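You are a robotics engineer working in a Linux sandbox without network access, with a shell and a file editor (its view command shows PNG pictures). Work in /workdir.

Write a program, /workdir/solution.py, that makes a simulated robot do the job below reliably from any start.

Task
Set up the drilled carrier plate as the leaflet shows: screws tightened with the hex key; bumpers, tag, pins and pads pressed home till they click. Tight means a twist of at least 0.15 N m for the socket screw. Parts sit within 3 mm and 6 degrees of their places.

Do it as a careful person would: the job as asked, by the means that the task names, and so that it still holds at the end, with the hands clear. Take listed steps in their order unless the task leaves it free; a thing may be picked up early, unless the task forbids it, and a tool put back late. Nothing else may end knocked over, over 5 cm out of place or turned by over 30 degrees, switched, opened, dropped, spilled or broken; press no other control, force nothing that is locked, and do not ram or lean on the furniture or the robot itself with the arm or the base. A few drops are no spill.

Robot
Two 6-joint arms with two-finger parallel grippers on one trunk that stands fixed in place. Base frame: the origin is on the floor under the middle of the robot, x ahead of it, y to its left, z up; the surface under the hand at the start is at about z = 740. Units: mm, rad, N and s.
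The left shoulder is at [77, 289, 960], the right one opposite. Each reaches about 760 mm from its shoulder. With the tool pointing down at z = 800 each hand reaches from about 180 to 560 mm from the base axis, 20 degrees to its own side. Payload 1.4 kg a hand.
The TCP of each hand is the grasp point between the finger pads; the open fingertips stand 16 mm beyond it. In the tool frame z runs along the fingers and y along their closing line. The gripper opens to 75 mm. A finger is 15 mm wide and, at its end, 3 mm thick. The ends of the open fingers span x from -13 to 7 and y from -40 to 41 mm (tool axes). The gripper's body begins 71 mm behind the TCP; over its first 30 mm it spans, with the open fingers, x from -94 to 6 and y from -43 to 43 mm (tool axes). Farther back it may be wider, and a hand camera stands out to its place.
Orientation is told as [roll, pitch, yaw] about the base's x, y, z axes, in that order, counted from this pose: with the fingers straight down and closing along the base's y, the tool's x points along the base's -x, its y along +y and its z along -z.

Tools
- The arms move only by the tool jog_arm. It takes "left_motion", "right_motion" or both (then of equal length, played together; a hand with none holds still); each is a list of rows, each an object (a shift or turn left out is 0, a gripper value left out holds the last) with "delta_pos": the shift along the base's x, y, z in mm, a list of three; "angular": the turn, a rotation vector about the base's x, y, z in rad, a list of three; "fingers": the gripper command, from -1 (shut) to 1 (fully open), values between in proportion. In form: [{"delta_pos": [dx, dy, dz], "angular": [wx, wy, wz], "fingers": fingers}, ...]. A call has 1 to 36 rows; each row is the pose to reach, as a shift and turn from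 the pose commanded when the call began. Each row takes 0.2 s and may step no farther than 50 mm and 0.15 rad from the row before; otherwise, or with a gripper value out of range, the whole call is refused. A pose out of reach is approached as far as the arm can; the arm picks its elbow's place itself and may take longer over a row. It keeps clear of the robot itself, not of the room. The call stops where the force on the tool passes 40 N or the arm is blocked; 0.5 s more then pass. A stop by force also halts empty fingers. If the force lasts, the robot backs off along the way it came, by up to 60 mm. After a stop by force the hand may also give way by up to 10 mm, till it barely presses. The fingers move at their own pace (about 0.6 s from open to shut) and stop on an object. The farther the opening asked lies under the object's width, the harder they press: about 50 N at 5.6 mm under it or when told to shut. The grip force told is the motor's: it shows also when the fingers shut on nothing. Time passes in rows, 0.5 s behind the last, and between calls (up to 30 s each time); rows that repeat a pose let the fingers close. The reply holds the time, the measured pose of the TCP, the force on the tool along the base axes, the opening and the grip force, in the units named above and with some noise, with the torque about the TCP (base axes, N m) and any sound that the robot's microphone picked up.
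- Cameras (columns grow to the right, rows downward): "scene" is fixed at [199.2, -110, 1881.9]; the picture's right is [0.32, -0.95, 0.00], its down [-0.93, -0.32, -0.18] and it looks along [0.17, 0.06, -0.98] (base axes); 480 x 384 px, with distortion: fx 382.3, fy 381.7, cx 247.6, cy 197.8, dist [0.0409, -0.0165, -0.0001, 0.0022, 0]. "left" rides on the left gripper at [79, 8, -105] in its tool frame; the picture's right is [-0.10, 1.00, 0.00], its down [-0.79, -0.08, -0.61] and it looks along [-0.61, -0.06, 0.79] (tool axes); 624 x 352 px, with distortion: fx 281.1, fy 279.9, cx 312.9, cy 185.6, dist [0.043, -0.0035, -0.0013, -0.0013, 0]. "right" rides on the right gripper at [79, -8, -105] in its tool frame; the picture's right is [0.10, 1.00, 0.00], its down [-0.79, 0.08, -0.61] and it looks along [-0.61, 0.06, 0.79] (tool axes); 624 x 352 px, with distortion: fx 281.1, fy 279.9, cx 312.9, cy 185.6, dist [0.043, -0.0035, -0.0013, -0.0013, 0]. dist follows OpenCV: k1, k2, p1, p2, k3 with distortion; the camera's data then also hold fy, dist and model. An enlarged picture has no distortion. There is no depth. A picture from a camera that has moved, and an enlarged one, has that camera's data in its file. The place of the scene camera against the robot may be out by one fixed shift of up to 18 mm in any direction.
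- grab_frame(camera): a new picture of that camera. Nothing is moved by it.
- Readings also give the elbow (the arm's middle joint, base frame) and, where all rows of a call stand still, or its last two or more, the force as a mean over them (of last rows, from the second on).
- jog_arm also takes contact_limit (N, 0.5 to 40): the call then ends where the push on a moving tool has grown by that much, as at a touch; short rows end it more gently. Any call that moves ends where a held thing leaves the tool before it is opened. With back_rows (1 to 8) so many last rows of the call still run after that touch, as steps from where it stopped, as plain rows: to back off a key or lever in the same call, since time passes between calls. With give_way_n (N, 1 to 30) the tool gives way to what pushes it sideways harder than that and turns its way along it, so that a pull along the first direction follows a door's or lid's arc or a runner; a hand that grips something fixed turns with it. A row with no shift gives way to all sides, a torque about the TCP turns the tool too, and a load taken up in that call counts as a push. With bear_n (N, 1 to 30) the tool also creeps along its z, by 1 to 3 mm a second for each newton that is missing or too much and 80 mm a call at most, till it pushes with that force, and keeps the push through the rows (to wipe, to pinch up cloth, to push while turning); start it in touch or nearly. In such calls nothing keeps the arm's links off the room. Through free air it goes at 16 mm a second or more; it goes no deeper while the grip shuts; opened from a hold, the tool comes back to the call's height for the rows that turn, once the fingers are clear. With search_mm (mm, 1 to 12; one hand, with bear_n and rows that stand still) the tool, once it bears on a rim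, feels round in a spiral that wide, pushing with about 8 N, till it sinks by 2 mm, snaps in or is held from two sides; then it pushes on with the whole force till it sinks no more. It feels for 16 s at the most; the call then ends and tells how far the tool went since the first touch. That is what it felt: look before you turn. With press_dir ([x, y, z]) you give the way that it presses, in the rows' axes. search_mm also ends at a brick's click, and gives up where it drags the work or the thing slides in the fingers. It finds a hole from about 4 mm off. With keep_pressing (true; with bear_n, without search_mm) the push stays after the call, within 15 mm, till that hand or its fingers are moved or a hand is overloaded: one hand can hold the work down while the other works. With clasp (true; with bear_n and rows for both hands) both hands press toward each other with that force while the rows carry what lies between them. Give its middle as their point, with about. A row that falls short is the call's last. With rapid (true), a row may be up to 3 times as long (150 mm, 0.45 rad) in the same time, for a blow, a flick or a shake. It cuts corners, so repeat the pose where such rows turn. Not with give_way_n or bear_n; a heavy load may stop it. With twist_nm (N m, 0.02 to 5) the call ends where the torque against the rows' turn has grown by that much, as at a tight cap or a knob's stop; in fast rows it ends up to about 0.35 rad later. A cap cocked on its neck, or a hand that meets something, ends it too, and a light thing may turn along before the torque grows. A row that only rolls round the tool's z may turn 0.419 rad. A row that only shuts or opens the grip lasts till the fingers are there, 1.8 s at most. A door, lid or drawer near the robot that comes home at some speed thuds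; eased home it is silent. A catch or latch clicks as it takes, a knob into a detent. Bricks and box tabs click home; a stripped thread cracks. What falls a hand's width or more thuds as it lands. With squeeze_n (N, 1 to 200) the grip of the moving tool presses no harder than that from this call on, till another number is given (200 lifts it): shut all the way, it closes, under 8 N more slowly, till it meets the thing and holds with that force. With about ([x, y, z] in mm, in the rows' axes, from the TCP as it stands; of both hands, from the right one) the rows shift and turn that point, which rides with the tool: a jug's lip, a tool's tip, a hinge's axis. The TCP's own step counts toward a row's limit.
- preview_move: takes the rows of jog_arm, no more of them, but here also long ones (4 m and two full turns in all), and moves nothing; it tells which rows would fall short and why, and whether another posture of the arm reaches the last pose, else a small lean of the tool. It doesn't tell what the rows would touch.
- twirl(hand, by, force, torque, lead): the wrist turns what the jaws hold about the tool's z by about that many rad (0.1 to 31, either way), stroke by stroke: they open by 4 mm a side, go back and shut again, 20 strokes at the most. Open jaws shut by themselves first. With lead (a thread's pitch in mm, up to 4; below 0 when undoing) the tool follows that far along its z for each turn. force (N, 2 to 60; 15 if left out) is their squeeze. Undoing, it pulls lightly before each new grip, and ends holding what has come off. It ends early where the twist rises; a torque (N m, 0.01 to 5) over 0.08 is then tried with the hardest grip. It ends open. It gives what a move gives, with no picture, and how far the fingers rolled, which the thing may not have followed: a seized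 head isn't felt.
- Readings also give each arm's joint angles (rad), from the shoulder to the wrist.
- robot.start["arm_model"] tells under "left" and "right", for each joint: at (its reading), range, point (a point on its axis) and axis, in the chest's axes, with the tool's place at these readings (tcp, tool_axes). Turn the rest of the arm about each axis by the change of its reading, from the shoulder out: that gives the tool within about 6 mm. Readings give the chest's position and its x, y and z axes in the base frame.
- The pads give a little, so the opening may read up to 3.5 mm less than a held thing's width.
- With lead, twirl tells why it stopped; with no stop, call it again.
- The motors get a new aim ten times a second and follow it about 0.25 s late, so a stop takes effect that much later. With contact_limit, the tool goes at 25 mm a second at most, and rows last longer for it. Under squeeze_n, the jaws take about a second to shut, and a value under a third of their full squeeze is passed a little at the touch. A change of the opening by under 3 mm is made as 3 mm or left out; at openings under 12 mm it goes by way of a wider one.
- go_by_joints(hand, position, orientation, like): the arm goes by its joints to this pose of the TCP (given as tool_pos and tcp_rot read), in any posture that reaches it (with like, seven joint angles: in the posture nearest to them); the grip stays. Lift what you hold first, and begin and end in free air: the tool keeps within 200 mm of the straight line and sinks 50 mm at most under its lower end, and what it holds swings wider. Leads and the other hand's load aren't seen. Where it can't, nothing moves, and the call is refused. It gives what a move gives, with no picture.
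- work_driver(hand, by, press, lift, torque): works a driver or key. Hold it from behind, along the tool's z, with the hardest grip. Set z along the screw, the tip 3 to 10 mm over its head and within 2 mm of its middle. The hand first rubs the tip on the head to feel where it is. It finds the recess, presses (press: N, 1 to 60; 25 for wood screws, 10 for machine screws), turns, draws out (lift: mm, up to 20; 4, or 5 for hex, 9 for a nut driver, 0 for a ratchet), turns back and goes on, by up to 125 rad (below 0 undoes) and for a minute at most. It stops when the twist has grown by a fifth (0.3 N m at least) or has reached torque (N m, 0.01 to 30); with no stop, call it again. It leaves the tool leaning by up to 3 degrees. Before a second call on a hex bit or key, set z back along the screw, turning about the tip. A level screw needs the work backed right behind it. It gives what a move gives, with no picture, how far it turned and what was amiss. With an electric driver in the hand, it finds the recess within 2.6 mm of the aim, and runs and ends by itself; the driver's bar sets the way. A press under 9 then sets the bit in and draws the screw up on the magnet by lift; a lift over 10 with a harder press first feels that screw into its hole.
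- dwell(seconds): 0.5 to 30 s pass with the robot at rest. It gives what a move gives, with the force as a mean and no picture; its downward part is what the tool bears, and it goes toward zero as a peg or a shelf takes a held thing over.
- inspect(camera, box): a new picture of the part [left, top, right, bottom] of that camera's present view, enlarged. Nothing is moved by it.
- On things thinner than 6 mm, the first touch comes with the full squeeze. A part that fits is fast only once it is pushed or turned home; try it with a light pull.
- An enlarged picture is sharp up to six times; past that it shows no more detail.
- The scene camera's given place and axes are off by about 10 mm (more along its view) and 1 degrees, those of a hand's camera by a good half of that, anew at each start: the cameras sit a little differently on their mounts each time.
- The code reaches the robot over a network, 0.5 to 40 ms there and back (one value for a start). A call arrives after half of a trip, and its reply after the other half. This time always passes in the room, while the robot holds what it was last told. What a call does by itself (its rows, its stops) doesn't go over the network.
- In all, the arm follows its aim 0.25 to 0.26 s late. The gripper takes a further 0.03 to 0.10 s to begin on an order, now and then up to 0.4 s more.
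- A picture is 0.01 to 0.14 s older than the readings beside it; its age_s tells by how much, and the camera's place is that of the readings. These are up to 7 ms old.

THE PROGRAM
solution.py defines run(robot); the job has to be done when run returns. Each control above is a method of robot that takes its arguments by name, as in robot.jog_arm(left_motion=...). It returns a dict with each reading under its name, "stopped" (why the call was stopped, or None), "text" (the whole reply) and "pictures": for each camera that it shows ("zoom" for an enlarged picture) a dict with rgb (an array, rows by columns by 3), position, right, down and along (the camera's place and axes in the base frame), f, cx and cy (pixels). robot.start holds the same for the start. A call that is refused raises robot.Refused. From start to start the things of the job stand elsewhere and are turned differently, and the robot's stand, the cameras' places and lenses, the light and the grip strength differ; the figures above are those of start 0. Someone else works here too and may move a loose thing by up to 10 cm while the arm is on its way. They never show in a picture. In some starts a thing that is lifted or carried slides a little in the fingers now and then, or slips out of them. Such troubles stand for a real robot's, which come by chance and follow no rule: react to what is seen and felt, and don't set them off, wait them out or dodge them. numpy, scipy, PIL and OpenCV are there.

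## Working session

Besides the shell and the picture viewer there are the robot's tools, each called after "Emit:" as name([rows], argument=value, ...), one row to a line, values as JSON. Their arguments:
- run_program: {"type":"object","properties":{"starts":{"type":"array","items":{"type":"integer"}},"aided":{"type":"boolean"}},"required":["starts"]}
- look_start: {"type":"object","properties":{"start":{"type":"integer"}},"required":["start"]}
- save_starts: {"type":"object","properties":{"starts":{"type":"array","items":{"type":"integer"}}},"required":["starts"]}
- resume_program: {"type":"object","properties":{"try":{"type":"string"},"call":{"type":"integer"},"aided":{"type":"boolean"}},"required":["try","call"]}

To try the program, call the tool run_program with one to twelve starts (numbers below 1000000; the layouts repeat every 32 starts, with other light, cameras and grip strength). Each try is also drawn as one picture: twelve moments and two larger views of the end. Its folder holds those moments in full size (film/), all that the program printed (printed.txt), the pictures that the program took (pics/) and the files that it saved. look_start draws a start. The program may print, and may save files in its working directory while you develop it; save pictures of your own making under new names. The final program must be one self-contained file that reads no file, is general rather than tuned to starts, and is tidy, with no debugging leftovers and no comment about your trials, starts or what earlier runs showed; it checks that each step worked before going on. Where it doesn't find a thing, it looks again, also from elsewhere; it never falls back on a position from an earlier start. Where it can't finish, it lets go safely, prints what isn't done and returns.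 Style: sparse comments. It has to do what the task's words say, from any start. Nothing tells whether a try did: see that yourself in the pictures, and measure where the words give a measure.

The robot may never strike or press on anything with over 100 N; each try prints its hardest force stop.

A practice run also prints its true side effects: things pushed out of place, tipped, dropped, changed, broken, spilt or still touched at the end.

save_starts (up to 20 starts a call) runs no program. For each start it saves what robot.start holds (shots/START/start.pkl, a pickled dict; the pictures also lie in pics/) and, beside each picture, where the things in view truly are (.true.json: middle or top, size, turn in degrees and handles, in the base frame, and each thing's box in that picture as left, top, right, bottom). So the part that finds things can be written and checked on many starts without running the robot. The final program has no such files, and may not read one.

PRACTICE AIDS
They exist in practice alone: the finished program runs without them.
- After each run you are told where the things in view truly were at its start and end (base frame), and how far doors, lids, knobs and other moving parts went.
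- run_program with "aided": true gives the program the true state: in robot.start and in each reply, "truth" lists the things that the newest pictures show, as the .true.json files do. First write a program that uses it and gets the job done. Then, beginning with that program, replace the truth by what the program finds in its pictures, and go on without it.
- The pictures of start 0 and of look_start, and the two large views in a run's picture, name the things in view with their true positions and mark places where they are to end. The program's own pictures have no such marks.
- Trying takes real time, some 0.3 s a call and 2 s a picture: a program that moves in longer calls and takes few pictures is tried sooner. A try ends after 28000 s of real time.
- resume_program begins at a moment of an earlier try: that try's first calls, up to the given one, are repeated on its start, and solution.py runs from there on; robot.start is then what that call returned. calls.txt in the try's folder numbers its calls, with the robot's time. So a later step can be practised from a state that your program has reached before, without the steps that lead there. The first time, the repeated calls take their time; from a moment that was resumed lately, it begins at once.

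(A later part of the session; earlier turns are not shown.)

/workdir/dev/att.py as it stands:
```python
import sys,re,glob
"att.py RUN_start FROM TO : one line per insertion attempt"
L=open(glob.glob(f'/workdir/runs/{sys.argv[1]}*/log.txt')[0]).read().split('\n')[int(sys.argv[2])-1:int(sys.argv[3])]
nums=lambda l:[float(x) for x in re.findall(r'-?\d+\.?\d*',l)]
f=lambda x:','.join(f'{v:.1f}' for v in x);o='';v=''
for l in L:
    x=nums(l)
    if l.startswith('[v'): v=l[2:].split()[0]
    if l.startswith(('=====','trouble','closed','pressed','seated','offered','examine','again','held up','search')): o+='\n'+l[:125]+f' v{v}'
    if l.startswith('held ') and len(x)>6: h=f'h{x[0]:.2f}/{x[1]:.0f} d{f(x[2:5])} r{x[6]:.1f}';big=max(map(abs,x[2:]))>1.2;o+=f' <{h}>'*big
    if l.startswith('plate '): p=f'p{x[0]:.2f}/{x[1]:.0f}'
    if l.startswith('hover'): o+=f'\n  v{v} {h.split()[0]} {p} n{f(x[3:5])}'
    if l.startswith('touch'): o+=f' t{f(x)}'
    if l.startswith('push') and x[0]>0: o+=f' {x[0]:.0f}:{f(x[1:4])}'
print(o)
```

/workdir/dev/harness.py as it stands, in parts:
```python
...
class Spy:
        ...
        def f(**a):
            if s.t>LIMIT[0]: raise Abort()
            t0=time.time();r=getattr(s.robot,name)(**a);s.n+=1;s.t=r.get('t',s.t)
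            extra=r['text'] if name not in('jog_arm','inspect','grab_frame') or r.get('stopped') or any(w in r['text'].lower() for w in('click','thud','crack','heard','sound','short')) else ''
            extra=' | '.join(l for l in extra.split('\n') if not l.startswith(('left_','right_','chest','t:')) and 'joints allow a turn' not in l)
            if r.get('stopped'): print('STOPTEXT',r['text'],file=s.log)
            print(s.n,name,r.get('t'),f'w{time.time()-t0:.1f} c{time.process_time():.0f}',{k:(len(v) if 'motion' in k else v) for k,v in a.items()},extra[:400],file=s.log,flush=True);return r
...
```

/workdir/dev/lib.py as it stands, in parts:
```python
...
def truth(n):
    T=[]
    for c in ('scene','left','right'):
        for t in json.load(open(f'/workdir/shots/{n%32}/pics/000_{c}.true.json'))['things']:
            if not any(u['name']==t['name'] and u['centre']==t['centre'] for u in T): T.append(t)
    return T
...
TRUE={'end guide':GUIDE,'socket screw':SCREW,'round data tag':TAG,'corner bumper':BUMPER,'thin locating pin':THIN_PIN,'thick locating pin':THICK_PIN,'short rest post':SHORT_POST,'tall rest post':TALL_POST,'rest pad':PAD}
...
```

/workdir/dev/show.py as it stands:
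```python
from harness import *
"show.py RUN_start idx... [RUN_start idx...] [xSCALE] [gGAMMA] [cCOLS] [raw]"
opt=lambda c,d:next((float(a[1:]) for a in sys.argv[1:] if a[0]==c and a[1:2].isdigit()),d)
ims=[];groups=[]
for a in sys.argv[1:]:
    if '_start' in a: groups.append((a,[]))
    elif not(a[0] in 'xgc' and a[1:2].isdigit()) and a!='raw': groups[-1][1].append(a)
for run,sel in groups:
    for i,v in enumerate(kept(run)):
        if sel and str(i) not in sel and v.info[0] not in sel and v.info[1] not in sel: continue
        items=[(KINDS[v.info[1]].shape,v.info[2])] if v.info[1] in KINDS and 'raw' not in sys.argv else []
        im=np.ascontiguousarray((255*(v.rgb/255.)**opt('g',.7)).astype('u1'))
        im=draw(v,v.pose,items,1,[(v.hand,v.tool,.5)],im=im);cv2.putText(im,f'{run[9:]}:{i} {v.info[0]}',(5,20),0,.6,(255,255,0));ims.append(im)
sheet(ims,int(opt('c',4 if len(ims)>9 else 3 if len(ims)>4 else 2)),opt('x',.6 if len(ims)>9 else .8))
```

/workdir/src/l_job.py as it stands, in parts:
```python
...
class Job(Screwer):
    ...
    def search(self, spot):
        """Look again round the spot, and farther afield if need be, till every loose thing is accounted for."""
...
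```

```bash
cd /workdir/dev; for d in ../runs/027_start*; do r=$(basename $d); a=$(grep -n "^===== tag" $d/log.txt | tail -1 | cut -d: -f1); b=$(awk -v a=$a 'NR>a && /^CK seat/{print NR;exit}' $d/log.txt); python att.py $r $a ${b:-$a} | grep "^  v\|pressed" | tail -2 | cut -c1-190 | tr '\n' ' '; echo; done; sed -n 2655,2700p ../runs/027_start90/log.txt | grep -v "^\[v\|inspect\|grab" | cut -c1-140; python show.py 027_start90 255 256 027_start78 175 176 027_start80 236 237 027_start92 37 41 027_start65 139 c3 x.8
```

```text
  v219 h0.84/142 p0.76/426 n1.0,-1.7 t0.2,-0.4,9.4 2:-0.8,0.1,8.7 4:-0.3,0.4,8.2 7:-0.2,-0.2,6.5 11:-0.8,0.6,5.1 8:-0.7,0.5,4.8 12:-0.6,0.4,4.8 16:-0.2,0.2,0.9 pressed 20 heard: snap [-0.23  0.2   0.94] v221 
  v172 h0.87/143 p0.73/558 n0.0,0.0 t-0.6,0.5,8.3 2:-1.5,0.2,6.5 4:-1.0,-0.2,5.0 8:-0.7,-0.5,4.3 12:-0.8,-0.5,3.1 16:-0.5,-0.8,-1.6 pressed 20 heard: snap [-0.48 -0.81 -1.6 ] v172 
  v113 h0.87/148 p0.73/545 n0.0,0.0 t-0.5,0.7,9.4 2:-0.2,0.8,8.8 4:-0.1,1.0,7.5 7:-0.1,1.1,5.3 8:-0.1,0.9,5.4 12:-0.0,1.0,4.3 16:0.1,0.8,0.1 pressed 20 heard: snap [0.1  0.84 0.14] v113 
  v151 h0.86/145 p0.65/565 n0.0,0.0 t-0.2,0.4,9.3 2:-0.4,0.2,8.3 4:0.2,-0.1,6.8 7:0.6,-0.1,5.4 8:0.6,-0.3,4.3 12:0.8,-0.2,3.9 16:0.9,-0.3,0.3 pressed 20 heard: snap [ 0.86 -0.31  0.26] v151 
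  v114 h0.87/143 p0.74/535 n0.0,0.0 t-0.6,0.3,9.0 2:-0.6,0.3,8.7 4:-0.3,0.6,7.6 7:-0.2,0.7,5.7 11:0.1,0.1,4.8 8:0.1,0.2,4.8 12:0.2,0.4,4.4 16:0.2,0.3,-0.0 pressed 20 heard: snap [ 0.2   0.34 -0.03] v116 
  v101 h0.86/143 p0.78/365 n0.0,0.0 t0.1,0.3,10.0 2:0.1,1.0,8.8 4:0.5,1.5,7.7 7:0.4,1.5,5.5 8:0.5,1.7,5.3 12:0.8,1.4,4.9 16:0.7,1.3,0.3 pressed 20 heard: snap [0.72 1.28 0.32] v101 
  v100 h0.78/142 p0.64/716 n0.0,0.0 t1.8,-0.7,9.8 2:-0.5,-0.6,9.1 4:-0.2,-0.8,8.1 7:-0.2,-1.7,5.7 11:-1.2,-0.9,4.1 8:-0.8,-1.3,4.3 12:-1.7,-1.2,3.4 16:-1.9,-1.1,-1.1 pressed 20 heard: snap [-1.93 -1.12 -1.14] v102 
  v142 h0.87/142 p0.69/615 n0.0,0.0 t-0.6,0.6,8.6 2:-0.7,0.6,8.3 4:-0.2,0.5,6.9 7:-0.3,0.8,5.3 8:-0.3,0.8,5.2 12:-0.2,0.8,4.3 16:0.3,1.1,0.5 pressed 20 heard: snap [0.27 1.05 0.54] v142 
  v84 h0.87/145 p0.75/590 n0.0,0.0 t-0.0,-0.6,9.0 2:-0.3,-0.3,8.5 4:0.7,0.3,7.9 7:0.4,0.5,6.3 11:-0.2,0.0,4.3 8:-0.3,0.2,3.7 12:-0.3,-0.0,4.1 16:-0.1,-0.3,0.2 pressed 20 heard: snap [-0.12 -0.28  0.2 ] v86 
  v175 h0.85/146 p0.71/542 n0.0,0.0 t-0.2,0.6,9.3 2:-0.5,0.4,8.2 4:-0.1,0.3,6.9 7:0.0,0.5,5.1 8:0.1,0.5,4.2 12:0.4,0.5,3.4 16:0.8,0.2,-1.6 pressed 20 heard: snap [ 0.75  0.21 -1.63] v175 
  v140 h0.87/141 p0.70/510 n0.0,0.0 t-0.1,1.5,9.8 2:-0.2,0.4,8.7 4:-0.2,0.7,6.8 7:-0.8,0.9,4.8 8:-0.6,1.2,4.5 12:-0.7,1.4,3.4 16:-0.8,1.7,-1.0 pressed 20 heard: snap [-0.76  1.69 -0.98] v140 
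  v161 h0.80/142 p0.66/625 n0.0,0.0 t-0.1,-0.3,8.9 2:0.2,-0.1,8.0 4:0.1,0.4,7.4 7:-0.5,0.9,5.1 8:-0.5,1.0,4.7 12:-1.1,0.7,3.7 16:-1.4,0.1,-0.9 pressed 20 heard: snap [-1.35  0.11 -0.93] v161 
1346 jog_arm 2060.1 w1.4 c141 {'right_motion': 2} 
miss [ 0.2  -3.09  1.74  0.46  0.24  0.12]
1348 jog_arm 2061.0 w1.0 c141 {'right_motion': 1, 'squeeze_n': 200} 
closed 14.8 16 58.1 [-0.05  0.94 -1.22 -0.07 -0.18 -0.1 ]
1349 jog_arm 2061.9 w1.2 c141 {'left_motion': 1, 'squeeze_n': 200} 
1350 jog_arm 2063.9 w1.4 c141 {'left_motion': 7} 
1351 jog_arm 2067.8 w2.7 c141 {'left_motion': 16} 
slid 0.57 124 0.57 124
held thick pin 0.57 124 [-0.03 -0.02 -0.07 -0.07  0.55 -0.02]
1353 jog_arm 2071.1 w5.4 c142 {'right_motion': 11} 
slid 0.44 219 0.44 217
held thick pin 0.44 219 [-0.14 -0.02  0.32 -0.   -0.03 -0.  ]
plate 0.79 373 [-1.8   3.85 -1.12 -0.12 -0.73  0.54]
1356 jog_arm 2073.3 w10.1 c143 {'right_motion': 5} 
slid 0.51 217 0.51 217
held thick pin 0.51 217 [-0.06 -0.03  0.04 -0.04  0.02 -0.01]
plate 0.79 372 [ 1.38 -1.09  0.76 -0.08 -0.12 -0.2 ]
hover [-9.31 -2.1  15.5 ] [0. 0. 0.]
1359 jog_arm 2074.9 w7.6 c143 {'right_motion': 2} 
1360 jog_arm 2075.9 w4.7 c143 {'right_motion': 2} 
1361 jog_arm 2076.8 w4.7 c143 {'right_motion': 2} 
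settled [-9.49 -1.71 15.44]
1362 jog_arm 2078.6 w8.7 c143 {'right_motion': 6} 
touch [-9.53 -1.78 14.91]
1363 jog_arm 2080.1 w5.8 c143 {'right_motion': 5} 
push 2 [-9.   -2.56 14.87] [ 0.83 -0.56] F [ 0.6 -0.5  8. ] 14.8
1364 jog_arm 2081.2 w3.7 c143 {'right_motion': 3} 
push 4 [-9.02 -2.09 15.35] [ 1.06 -0.49] F [ 4.2  0.5 10.7] 14.8
1365 jog_arm 2082.8 w4.4 c144 {'right_motion': 5} 
push 7 [-9.08 -2.03 15.06] [ 0.92 -0.45] F [-1.5 -1.2 11.4] 14.8
slid 0.48 215 0.48 217
held thick pin 0.48 215 [-0.04 -0.    0.05  0.   -0.08  0.  ]
```

View /workdir/v/a.png

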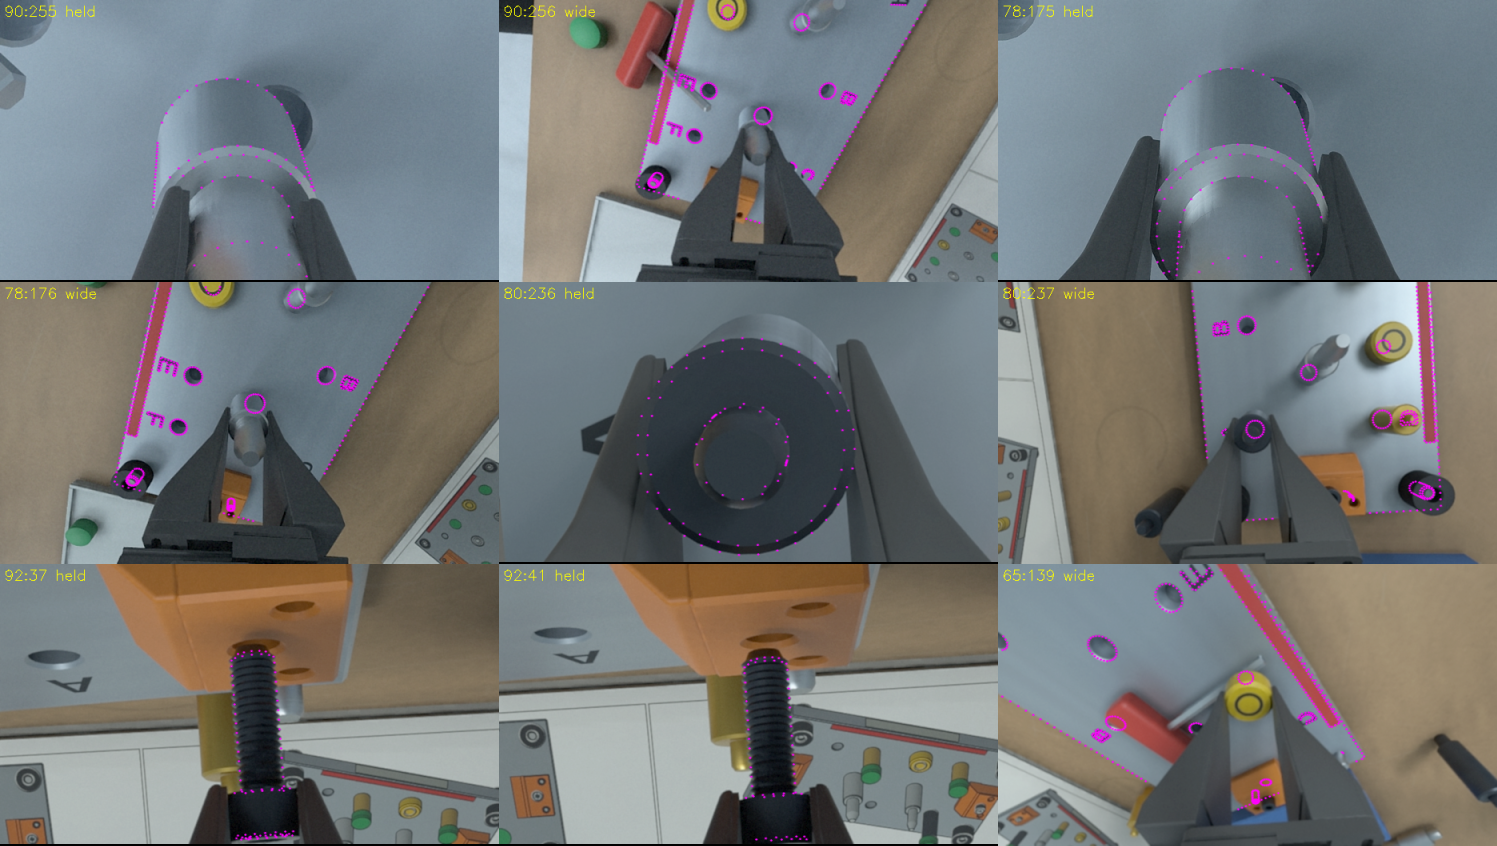

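```bash
cd /workdir/dev; python - <<'E'
import re
for r in (78,90,92,94):
    o=[];new=0;arm=''
    for l in open(f'../runs/027_start{r}/log.txt'):
        m=re.search(r"'(left|right)_motion",l)
        if m: arm=m.group(1)[0].upper()
        if l.startswith('====='): new=1
        if l.startswith('stopped in'): o.append('*STOP*')
        if l.startswith('hover') and new:
            x=[float(v) for v in re.findall(r'-?\d+\.?\d*',l)];o.append(f'{arm}{x[0]:.0f},{x[1]:.0f},{x[2]:.0f}');new=0
    print(r,' '.join(o))
E
grep -B14 -A22 "^stopped in" ../runs/027_start90/log.txt | grep "^push\|^STOP\|_tool_pos\|^stopped\|^pressed\|right_mean\|left_mean" | cut -c1-130 | head -24
```

```text
78 R-0,1,15 L-3,1,14 L-2,-1,19 R-2,1,21 L-1,-1,35 L1,-1,14 R-0,0,16 L-1,-2,17 L-2,-1,14 *STOP* *STOP* R-2,-0,15 *STOP* *STOP* L-11,-0,16 R-7,-1,15 R-7,-0,15 L-7,1,13 L-6,2,13 L-9,0,13 L-6,2,14 R-6,-0,8 L-5,0,8 R-3,2,9 R-3,2,9 *STOP*
90 R2,-1,12 L-1,2,15 R-1,-0,21 L1,1,21 L-2,-0,14 R1,-2,16 R-0,-1,17 *STOP* R-5,-2,12 L-0,-2,15 *STOP* L-13,-3,15 R-9,-2,16 L-10,-0,13 L-8,0,14 L-9,-1,14 L-10,2,14 R-9,-4,9 L-9,0,9 R-4,-2,8 L-10,2,9
92 R0,-1,13 L1,-0,14 R0,1,22 L0,-1,19 L0,2,19 L2,2,38 R2,1,16 R0,-1,17 L-3,-0,16 R-1,1,16 R-2,-2,13 *STOP* *STOP* L-1,1,18 R-4,-3,15 L-1,0,20 L-2,1,18 L-2,-0,17 R-3,-2,14 R-1,-1,8 R-3,-2,8 R-3,-1,9 R-1,-1,8
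94 R2,0,13 L-1,-0,15 R0,0,22 L-2,0,20 L2,0,38 R1,0,14 R1,1,18 R-2,-1,16 R0,-1,17 L-1,2,14 L-1,0,15 R-2,-1,16 L-2,1,17 L1,0,19 R-1,1,19 L-1,-0,17 R-2,1,10 L1,-2,11 R-0,-1,10 L1,2,11
right_tool_pos: [566.5, -80.0, 791.7]
right_mean force: [1.75, 1.18, 19.64]
stopped in row 6 (right hand): the arm was blocked; the commanded pose is now the measured one
push 20 [ 0.68  1.39 -0.91] [-0.02 -0.16] F [-0.7 -0.1  1.9] 26.7
pressed 24 heard: snap [ 0.68  1.39 -0.91]
push 0 [ 0.51  0.95 -1.15] [-0.14 -0.15] F [3.1 0.3 0.1] 26.7
right_tool_pos: [291.3, -472.9, 991.1]
right_mean force: [-0.12, 0.04, 0.03]
stopped in row 7 (left hand): the arm was blocked; the commanded pose is now the measured one
push 16 [ 6.83 -0.58 16.35] [-2.04  0.32] F [-0.5 -0.5  0.5] 26.6
push 0 [-6.18  0.19 12.31] [ 1.86 -0.17] F [-0.4  0.6  0.6] 26.6
push 2 [-1.5   0.73 12.15] [ 0.69 -0.05] F [-1.1 -0.4  4.6] 26.6
```

```bash
cd /workdir/dev
sed -n 1345,1397p ../runs/027_start75/log.txt | grep -v "inspect\|grab\|jog_arm" | cut -c1-200; sed -n '/^def rough_pickup/,/^def setdowns/p' ../src/g_plan.py; grep -n "gold\|post" ../runs/027_start65/printed.txt | head -3 | cut -c1-200; grep -n "^search" ../runs/027_start65/log.txt | cut -c1-330
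```

```text
drag bumper left [  0. 170.   0.] 44.1 [-1.53  2.06  0.29]
dragged [-13.13 152.93 -11.5 ]
doubtful []
search [681.97 162.31 750.  ] ['bumper'] []
doubtful []
doubtful [('gold post', array([625., 370., 766.]), np.float64(0.44), 0.37), ('thin pin', array([526., 322., 791.]), np.float64(0.67), 0.36), ('thin pin', array([ 551., -335.,  758.]), np.float64(0.37)
doubtful [('gold post', array([623., 370., 771.]), np.float64(0.53), 0.39), ('gold post', array([527., 324., 774.]), 0.0, 0.27)]
===== rough bumper [('left', False, 26, 44)] lean 0 104.46 t 1290.4
[v132 examine]
examine bumper 0.79 0.9 93 [ 0.64  1.12 -2.19]
[v133 examine]
examine bumper 0.79 0.14 58 [ 1.16 -1.62  0.9 ]
trouble a straight move leaves the reach of the arm
764 dwell 1299.2 w1.4 c132 {'seconds': 0.7} stops so far: 2
def rough_pickup(world, arms, thing):
    """The best of many askew grasps, good enough to carry the thing to a handier spot."""
    kind, rng, count, options = thing.kind, np.random.default_rng(0), 30000, []
    bare, room, skin = Room(world, thing), Room(world), apply(thing.pose, kind.shape.surface(3))
    lying = kind.round and abs(thing.pose[2, 2]) < 0.97
    yaw, side, lean, depth, along = rng.uniform((-np.pi, -0.3, -0.8, 7, -1), (np.pi, 0.3, 1.05, 13.5, 1), (count, 5)).T
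    along = along * {THIN_PIN: 10, THICK_PIN: 10, TAG: 4}.get(kind, 0.4 * kind.height) + {SCREW: 21, TAG: 16.5, THIN_PIN: 38, THICK_PIN: 38}.get(kind, kind.height / 2)
    tools, spots = np.tile(np.eye(4), (count, 1, 1)), apply(thing.pose, np.outer(along, EZ))
    tools[:, :3, :3] = Rotation.from_euler('ZXY', np.c_[yaw, side, -lean]).as_matrix() @ DOWN
    tools[:, :3, 3] = spots - depth[:, None] * tools[:, :3, 2]
    closing = tools[:, :3, 1] @ thing.pose[:3, :3]
    faces = np.stack([closing * (1, 1, 0), closing * (0, 0, kind.height < 60)] if kind.round else [closing * e for e in np.eye(3)], 1)
    faces = faces[np.arange(count), norm(faces, axis=2).argmax(1)]
    skews = np.arccos(np.minimum(norm(faces, axis=1), 1))
    for arm in arms:
        costs = reach_cost(arm, tools) + 3 * skews + 3 * abs(side) + abs(lean) + 0.15 * depth
        chosen = np.flatnonzero(np.isfinite(costs) & (skews < (0.8 if lying or not kind.round else 0.2)) & (tools[:, 2, 3] > TABLE))
        chosen = chosen[bare.lack(tools[chosen], (sparse_cloud(arm, 20), np.zeros(len(sparse_cloud(arm, 20)), int))) <= 0]
        for i in chosen[np.argsort(costs[chosen])][:400]:
            P = apply(inv(tools[i]), skin)
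            across = np.r_[P[off_finger(P) < 0, 1], 0]
            width, tools[i] = np.ptp(across), tools[i] @ shift(0, (across.max() + across.min()) / 2, 0)
            if 6 < width < 66 and P[:, 2].min() > -55 and max(room.lack(tools[i:i + 1], hand_cloud(arm, min(width + 12, 75)))[0],
                                                              bare.lack(tools[i:i + 1], hand_cloud(arm, width + 9, stroke=12))[0]) <= 0:
                squared = shift(spots[i]) @ frame(swing(thing.pose[:3, :3] @ faces[i], tools[i, :3, 1])) @ shift(-spots[i]) @ thing.pose
                options.append(Leg(arm, inv(squared) @ tools[i], width, costs[i], tools[i]))
                options[-1].rough = True
                break
    return min(options, key=lambda leg: leg.cost, default=None)


def plan_drag(world, arms, thing):
    """How to slide a flat thing, under the shut fingertips, to where it can be gripped: the arm, its pose on the thing, and the shift."""
    kind, room, rng, count, options = thing.kind, Room(world, thing), np.random.default_rng(0), 3000, []
    corners = apply(thing.pose, kind.corners)
    outline = np.float32(np.c_[corners[:, :2], np.full(len(corners), corners[:, 2].min() + 4)])
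    top, floor = np.r_[thing.middle()[:2], corners[:, 2].max()], world.floor(thing.middle()[None])
    for bearing in np.arange(16) * np.pi / 8:
        for length in (40, 65, 95, 130, 170):
            move = rz(bearing) @ EX * length
            way = np.array([shift(s * move) for s in np.linspace(0.15, 1.1, 12)])
            if (room.lack(way, (outline, np.zeros(len(outline), int))).max() > 0 or world.floor(top + move[None]) != floor
                    or world.inside(top + move) < 40):
                break
            if min(norm((top + move - arm.base)[:2]) for arm in arms) < 665:
                costs = [min([np.inf] + [leg.cost for leg in pickups(arms, room, kind, shift(s * move) @ thing.pose)]) for s in (0.75, 1)]
                options += [(max(costs) + length / 40, move)] * bool(np.isfinite(max(costs)))
    for _, move in sorted(options, key=lambda option: option[0])[:6]:
        found = []
        for arm in arms:
            turn, lean, roll = rng.uniform((-0.5, 0.2, -1.9), (0.5, 1.05, 1.9), (count, 3)).T
            R = Rotation.from_euler('ZYZ', np.c_[heading(top - arm.base) + turn, -lean, roll]).as_matrix() @ DOWN
            tips = box(-6.5, 6, -3, 3, 16, 16) @ R.transpose(0, 2, 1)
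            tools = np.tile(np.eye(4), (count, 1, 1))
            tools[:, :3, :3], tools[:, :3, 3] = R, top - 4 * unit(move) - np.c_[tips.mean(1)[:, :2], tips[..., 2].min(1)]
            costs = 2 * lean + np.maximum(reach_cost(arm, tools), reach_cost(arm, shift(move) @ tools))
            for s in np.linspace(0, 1, 8):
                good = np.isfinite(costs)
                costs[good] += np.where(room.lack(shift(s * move - 3 * EZ) @ tools[good], hand_cloud(arm, 0)) > 0, np.inf, 0)
            found.append((costs.min(), arm, tools[costs.argmin()], move))
        best = min(found, key=lambda option: option[0])
        if np.isfinite(best[0]):
            return best[1:]


def setdowns(room, kind, pose, legs, overshoot=0):
10:no gold post can be brought to its place
11:no gold post can be brought to its place
12:no gold post can be brought to its place
1237:search [490.88 -19.83 778.  ] ['hex key', 'gold post'] []
1333:search [472.2  205.73 770.  ] ['gold post'] [('black post', array([351.46, 159.65, 775.96]), np.float64(0.29967241208114526)), ('hex key', array([471.31, 186.04, 766.99]), np.float64(0.8165381365007828))]
1439:search [474.39 190.41 770.  ] ['gold post'] [('black post', array([350.14, 159.9 , 776.  ]), np.float64(0.5762283403518983)), ('thin pin', array([519.43, 230.66, 804.39]), np.float64(0.49597268217688883)), ('hex key', array([542.76, 198.54, 766.97]), np.float64(0.8289059992151473))]
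1500:search [542.76 198.54 770.  ] ['gold post'] [('black post', array([636.28, 111.83, 775.98]), np.float64(0.7515661357021246)), ('thin pin', array([519.34, 227.68, 792.72]), np.float64(0.6681603637443225)), ('hex key', array([464.31, 185.01, 767.  ]), np.float64(0.5612576520031732))]
1583:search [490.3  -20.82 778.  ] ['hex key', 'gold post'] []
3647:search [ 557.29 -121.84  778.  ] ['hex key', 'gold post'] [('black post', array([ 557.61, -122.95,  788.97]), np.float64(0.8062354164951118))]
```

```bash
cd /workdir/dev; export OMP_NUM_THREADS=1 OPENBLAS_NUM_THREADS=1; grep -A3 "^drag " ../runs/027_start*/log.txt | grep "drag\|search" | cut -c13-170; grep -A4 "^dragged" ../runs/027_start80/log.txt >/dev/null; for r in 80 90; do awk '/^dragged/{f=1} f&&/^search/{print substr($0,1,260);f=0}' ../runs/027_start$r/log.txt; done; cat > t82.py <<'E'
from harness import *
B=[np.array([60,300]),np.array([60,-300])]
for n in range(32):
    try: T=truth(n)
    except Exception: continue
    far=[(round(min(norm(np.array(t['centre'][:2])-b) for b in B)),TRUE[t['name']].name,round(t['tilt'])) for t in T]
    print(n,[f for f in sorted(far)[::-1] if f[0]>655],end='; ')
E
python t82.py
```

```text
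start75/log.txt:drag bumper left [  0. 170.   0.] 44.1 [-2.34  1.06  0.25]
start75/log.txt-dragged [-13.8  151.68 -12.29]
start75/log.txt:drag bumper left [  0. 170.   0.] 44.1 [-2.78 -1.27  0.02]
start75/log.txt-dragged [-13.25 153.24 -11.77]
start75/log.txt:drag bumper left [  0. 170.   0.] 44.1 [-1.53  2.06  0.29]
start75/log.txt-dragged [-13.13 152.93 -11.5 ]
start80/log.txt:drag end guide right [-36.35 -87.77   0.  ] 46.86 [-0.62 -0.94 -0.19]
start80/log.txt-dragged [-37.33 -80.57   0.35]
start80/log.txt:drag pad right [-60.05 -24.87   0.  ] 56.29 [-0.08  1.24  2.26]
start80/log.txt-dragged [-58.78 -19.36   2.74]
start90/log.txt:drag end guide right [-45.96 -45.96   0.  ] 50.45 [ 0.19 -0.96 -0.64]
start90/log.txt-dragged [-57.98 -48.12 -16.79]
search [650.07 -81.58 750.  ] [] [('pad', array([ 761.09, -139.9 ,  746.75]), np.float64(0.7195176976046751)), ('end guide', array([650.  , -77.44, 749.08]), np.float64(0.9596470629067927))]
search [ 701.46 -159.47  750.  ] [] [('pad', array([ 705.96, -156.88,  746.76]), np.float64(0.9354682316189291))]
search [ 706.38 -273.48  750.  ] [] [('pad', array([ 554.19, -312.72,  746.8 ]), np.float64(0.8550955811536745)), ('end guide', array([ 747.33, -252.46,  749.04]), np.float64(0.9627931645973331))]
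0 []; 1 [(663, 'end guide', 0)]; 2 [(664, 'bumper', 0)]; 3 [(673, 'black post', 0), (657, 'bumper', 0)]; 4 []; 5 [(671, 'bumper', 0)]; 6 []; 7 [(705, 'bumper', 0)]; 8 [(686, 'black post', 0), (678, 'end guide', 0), (671, 'bumper', 0)]; 9 []; 10 []; 11 [(695, 'bumper', 0), (676, 'pad', 0)]; 12 []; 13 []; 14 [(665, 'bumper', 0), (663, 'pad', 0)]; 15 []; 16 [(713, 'pad', 0), (691, 'end guide', 0), (687, 'pad', 0)]; 17 []; 18 []; 19 []; 20 []; 21 [(656, 'thick pin', 90)]; 22 []; 23 [(673, 'gold post', 0)]; 24 [(697, 'bumper', 0)]; 25 []; 26 [(713, 'end guide', 0)]; 27 []; 28 []; 29 []; 30 []; 31 []; 
```

```bash
cd /workdir/dev; export OMP_NUM_THREADS=1 OPENBLAS_NUM_THREADS=1; sed -n '/^def true_world/,/^if __name__/p' t30.py | head -30; cat t72.py | head -30; grep -n "def sparse_cloud" -A6 ../src/g_plan.py
```

```text
def true_world(n):
    arms,views,d=load_survey(n);plate=d['plate'];G=gauge(plate)
    K={k.name:k for k in (LEAFLET,TRAY,RACK,BLOCK,KEY,*PARTS)}
    W=World.__new__(World);W.plate=plate;W.things=[]
    W.bench=Thing(Kind('bench','wood',1,Shape().add_solid(box(-213,482,-615,606,-1,0))),level(plate,TABLE))
    seen=[Thing(K[k],p) for k,p in pickle.load(open(f'/workdir/dev/sv/things{n}.pkl','rb'))]
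    for t in truth(n):
        k=TRUE[t['name']];tilt=np.radians(t['tilt']);c=apply(G,t['centre']);yaw=np.radians(t['yaw'])
        near=[x for x in seen if x.kind is k and norm(x.middle()-c)<12]
        if t['tilt']>20 and near: yaw=heading(near[0].pose[:3,2]) if abs(near[0].pose[2,2])<.95 else 0
        R,o=placed(k,np.r_[c,yaw,tilt][None]);th=Thing(k,frame(R[0],o[0]))
        if t['tilt']<5 and k is not THIN_PIN: th.pose[2,3]=W0(th.pose[2,3])
        W.things.append(th)
    for x in seen:
        if len(W.all(x.kind))<x.kind.count and all(norm(x.middle()-y.middle())>15 or x.kind in (LEAFLET,TRAY,RACK,BLOCK,KEY) for y in W.things): W.things.append(x)
    for a in arms: a.held=None
    return W,arms
W0=lambda z:min((740,748,750,760,768),key=lambda f:abs(f-z))
def lean(g): return round(np.degrees(np.arctan2(-g[2,0],-g[2,2])))
if __name__=='__main__':
from t70 import *
ims=[]
for n,kind,at in CASES:
    W,arms,t,seats=case(n,kind,at);t.pose=shift(0,0,max(0,TABLE-apply(t.pose,kind.corners)[:,2].min()))@t.pose
    t0=time.time();r=plan_route(W,arms,t,seats);t1=time.time();leg=rough_pickup(W,arms,t);t2=time.time();extra=[];msg=''
    if leg:
        msg=f"rough {leg.arm.name} w{leg.width:.0f} cost {leg.cost:.1f} lean {np.degrees(angle(leg.take[:3,2],-EZ)):.0f} ytilt {np.degrees(np.arcsin(leg.take[2,1])):.0f} skew {np.degrees(gap(leg.take@inv(leg.grasp),t.pose)[1]):.0f}";extra=[(make_hand(leg.width+12),leg.take,leg.arm.mirror)]
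    elif kind.height<25:
        d=plan_drag(W,arms,t)
        if d: msg=f"drag {d[0].name} {d[2].round()} lean {np.degrees(angle(d[1][:3,2],-EZ)):.0f} ytilt {np.degrees(np.arcsin(d[1][2,1])):.0f}";extra=[(make_hand(0),d[1],d[0].mirror)]
    print(n,kind.name,'ROUTE' if r else '',msg,f'{t1-t0:.1f} {t2-t1:.1f} {time.time()-t2:.1f}',flush=True)
    im=top(W,t.middle(),extra=extra);cv2.putText(im,f'{n} {kind.name}',(4,14),0,.5,(255,255,0));ims.append(cv2.resize(im,(300,300),interpolation=cv2.INTER_AREA))
cv2.imwrite('../v/a.png',np.vstack([np.hstack(ims[i:i+4]) for i in range(0,16,4)])[...,::-1])
341:def sparse_cloud(arm, width):
342-    points = hand_cloud(arm, width)[0]
343-    return points[np.unique(points // np.where(points[:, 2:] > -5, 1, np.where(points[:, 2:] > -45, 9, 30)), axis=0, return_index=True)[1]]
344-
345-
346-def plan_route(world, arms, thing, seats):
347-    """The cheapest way to bring the thing into one of the seats: its legs, the seat, and the last tool pose."""
```

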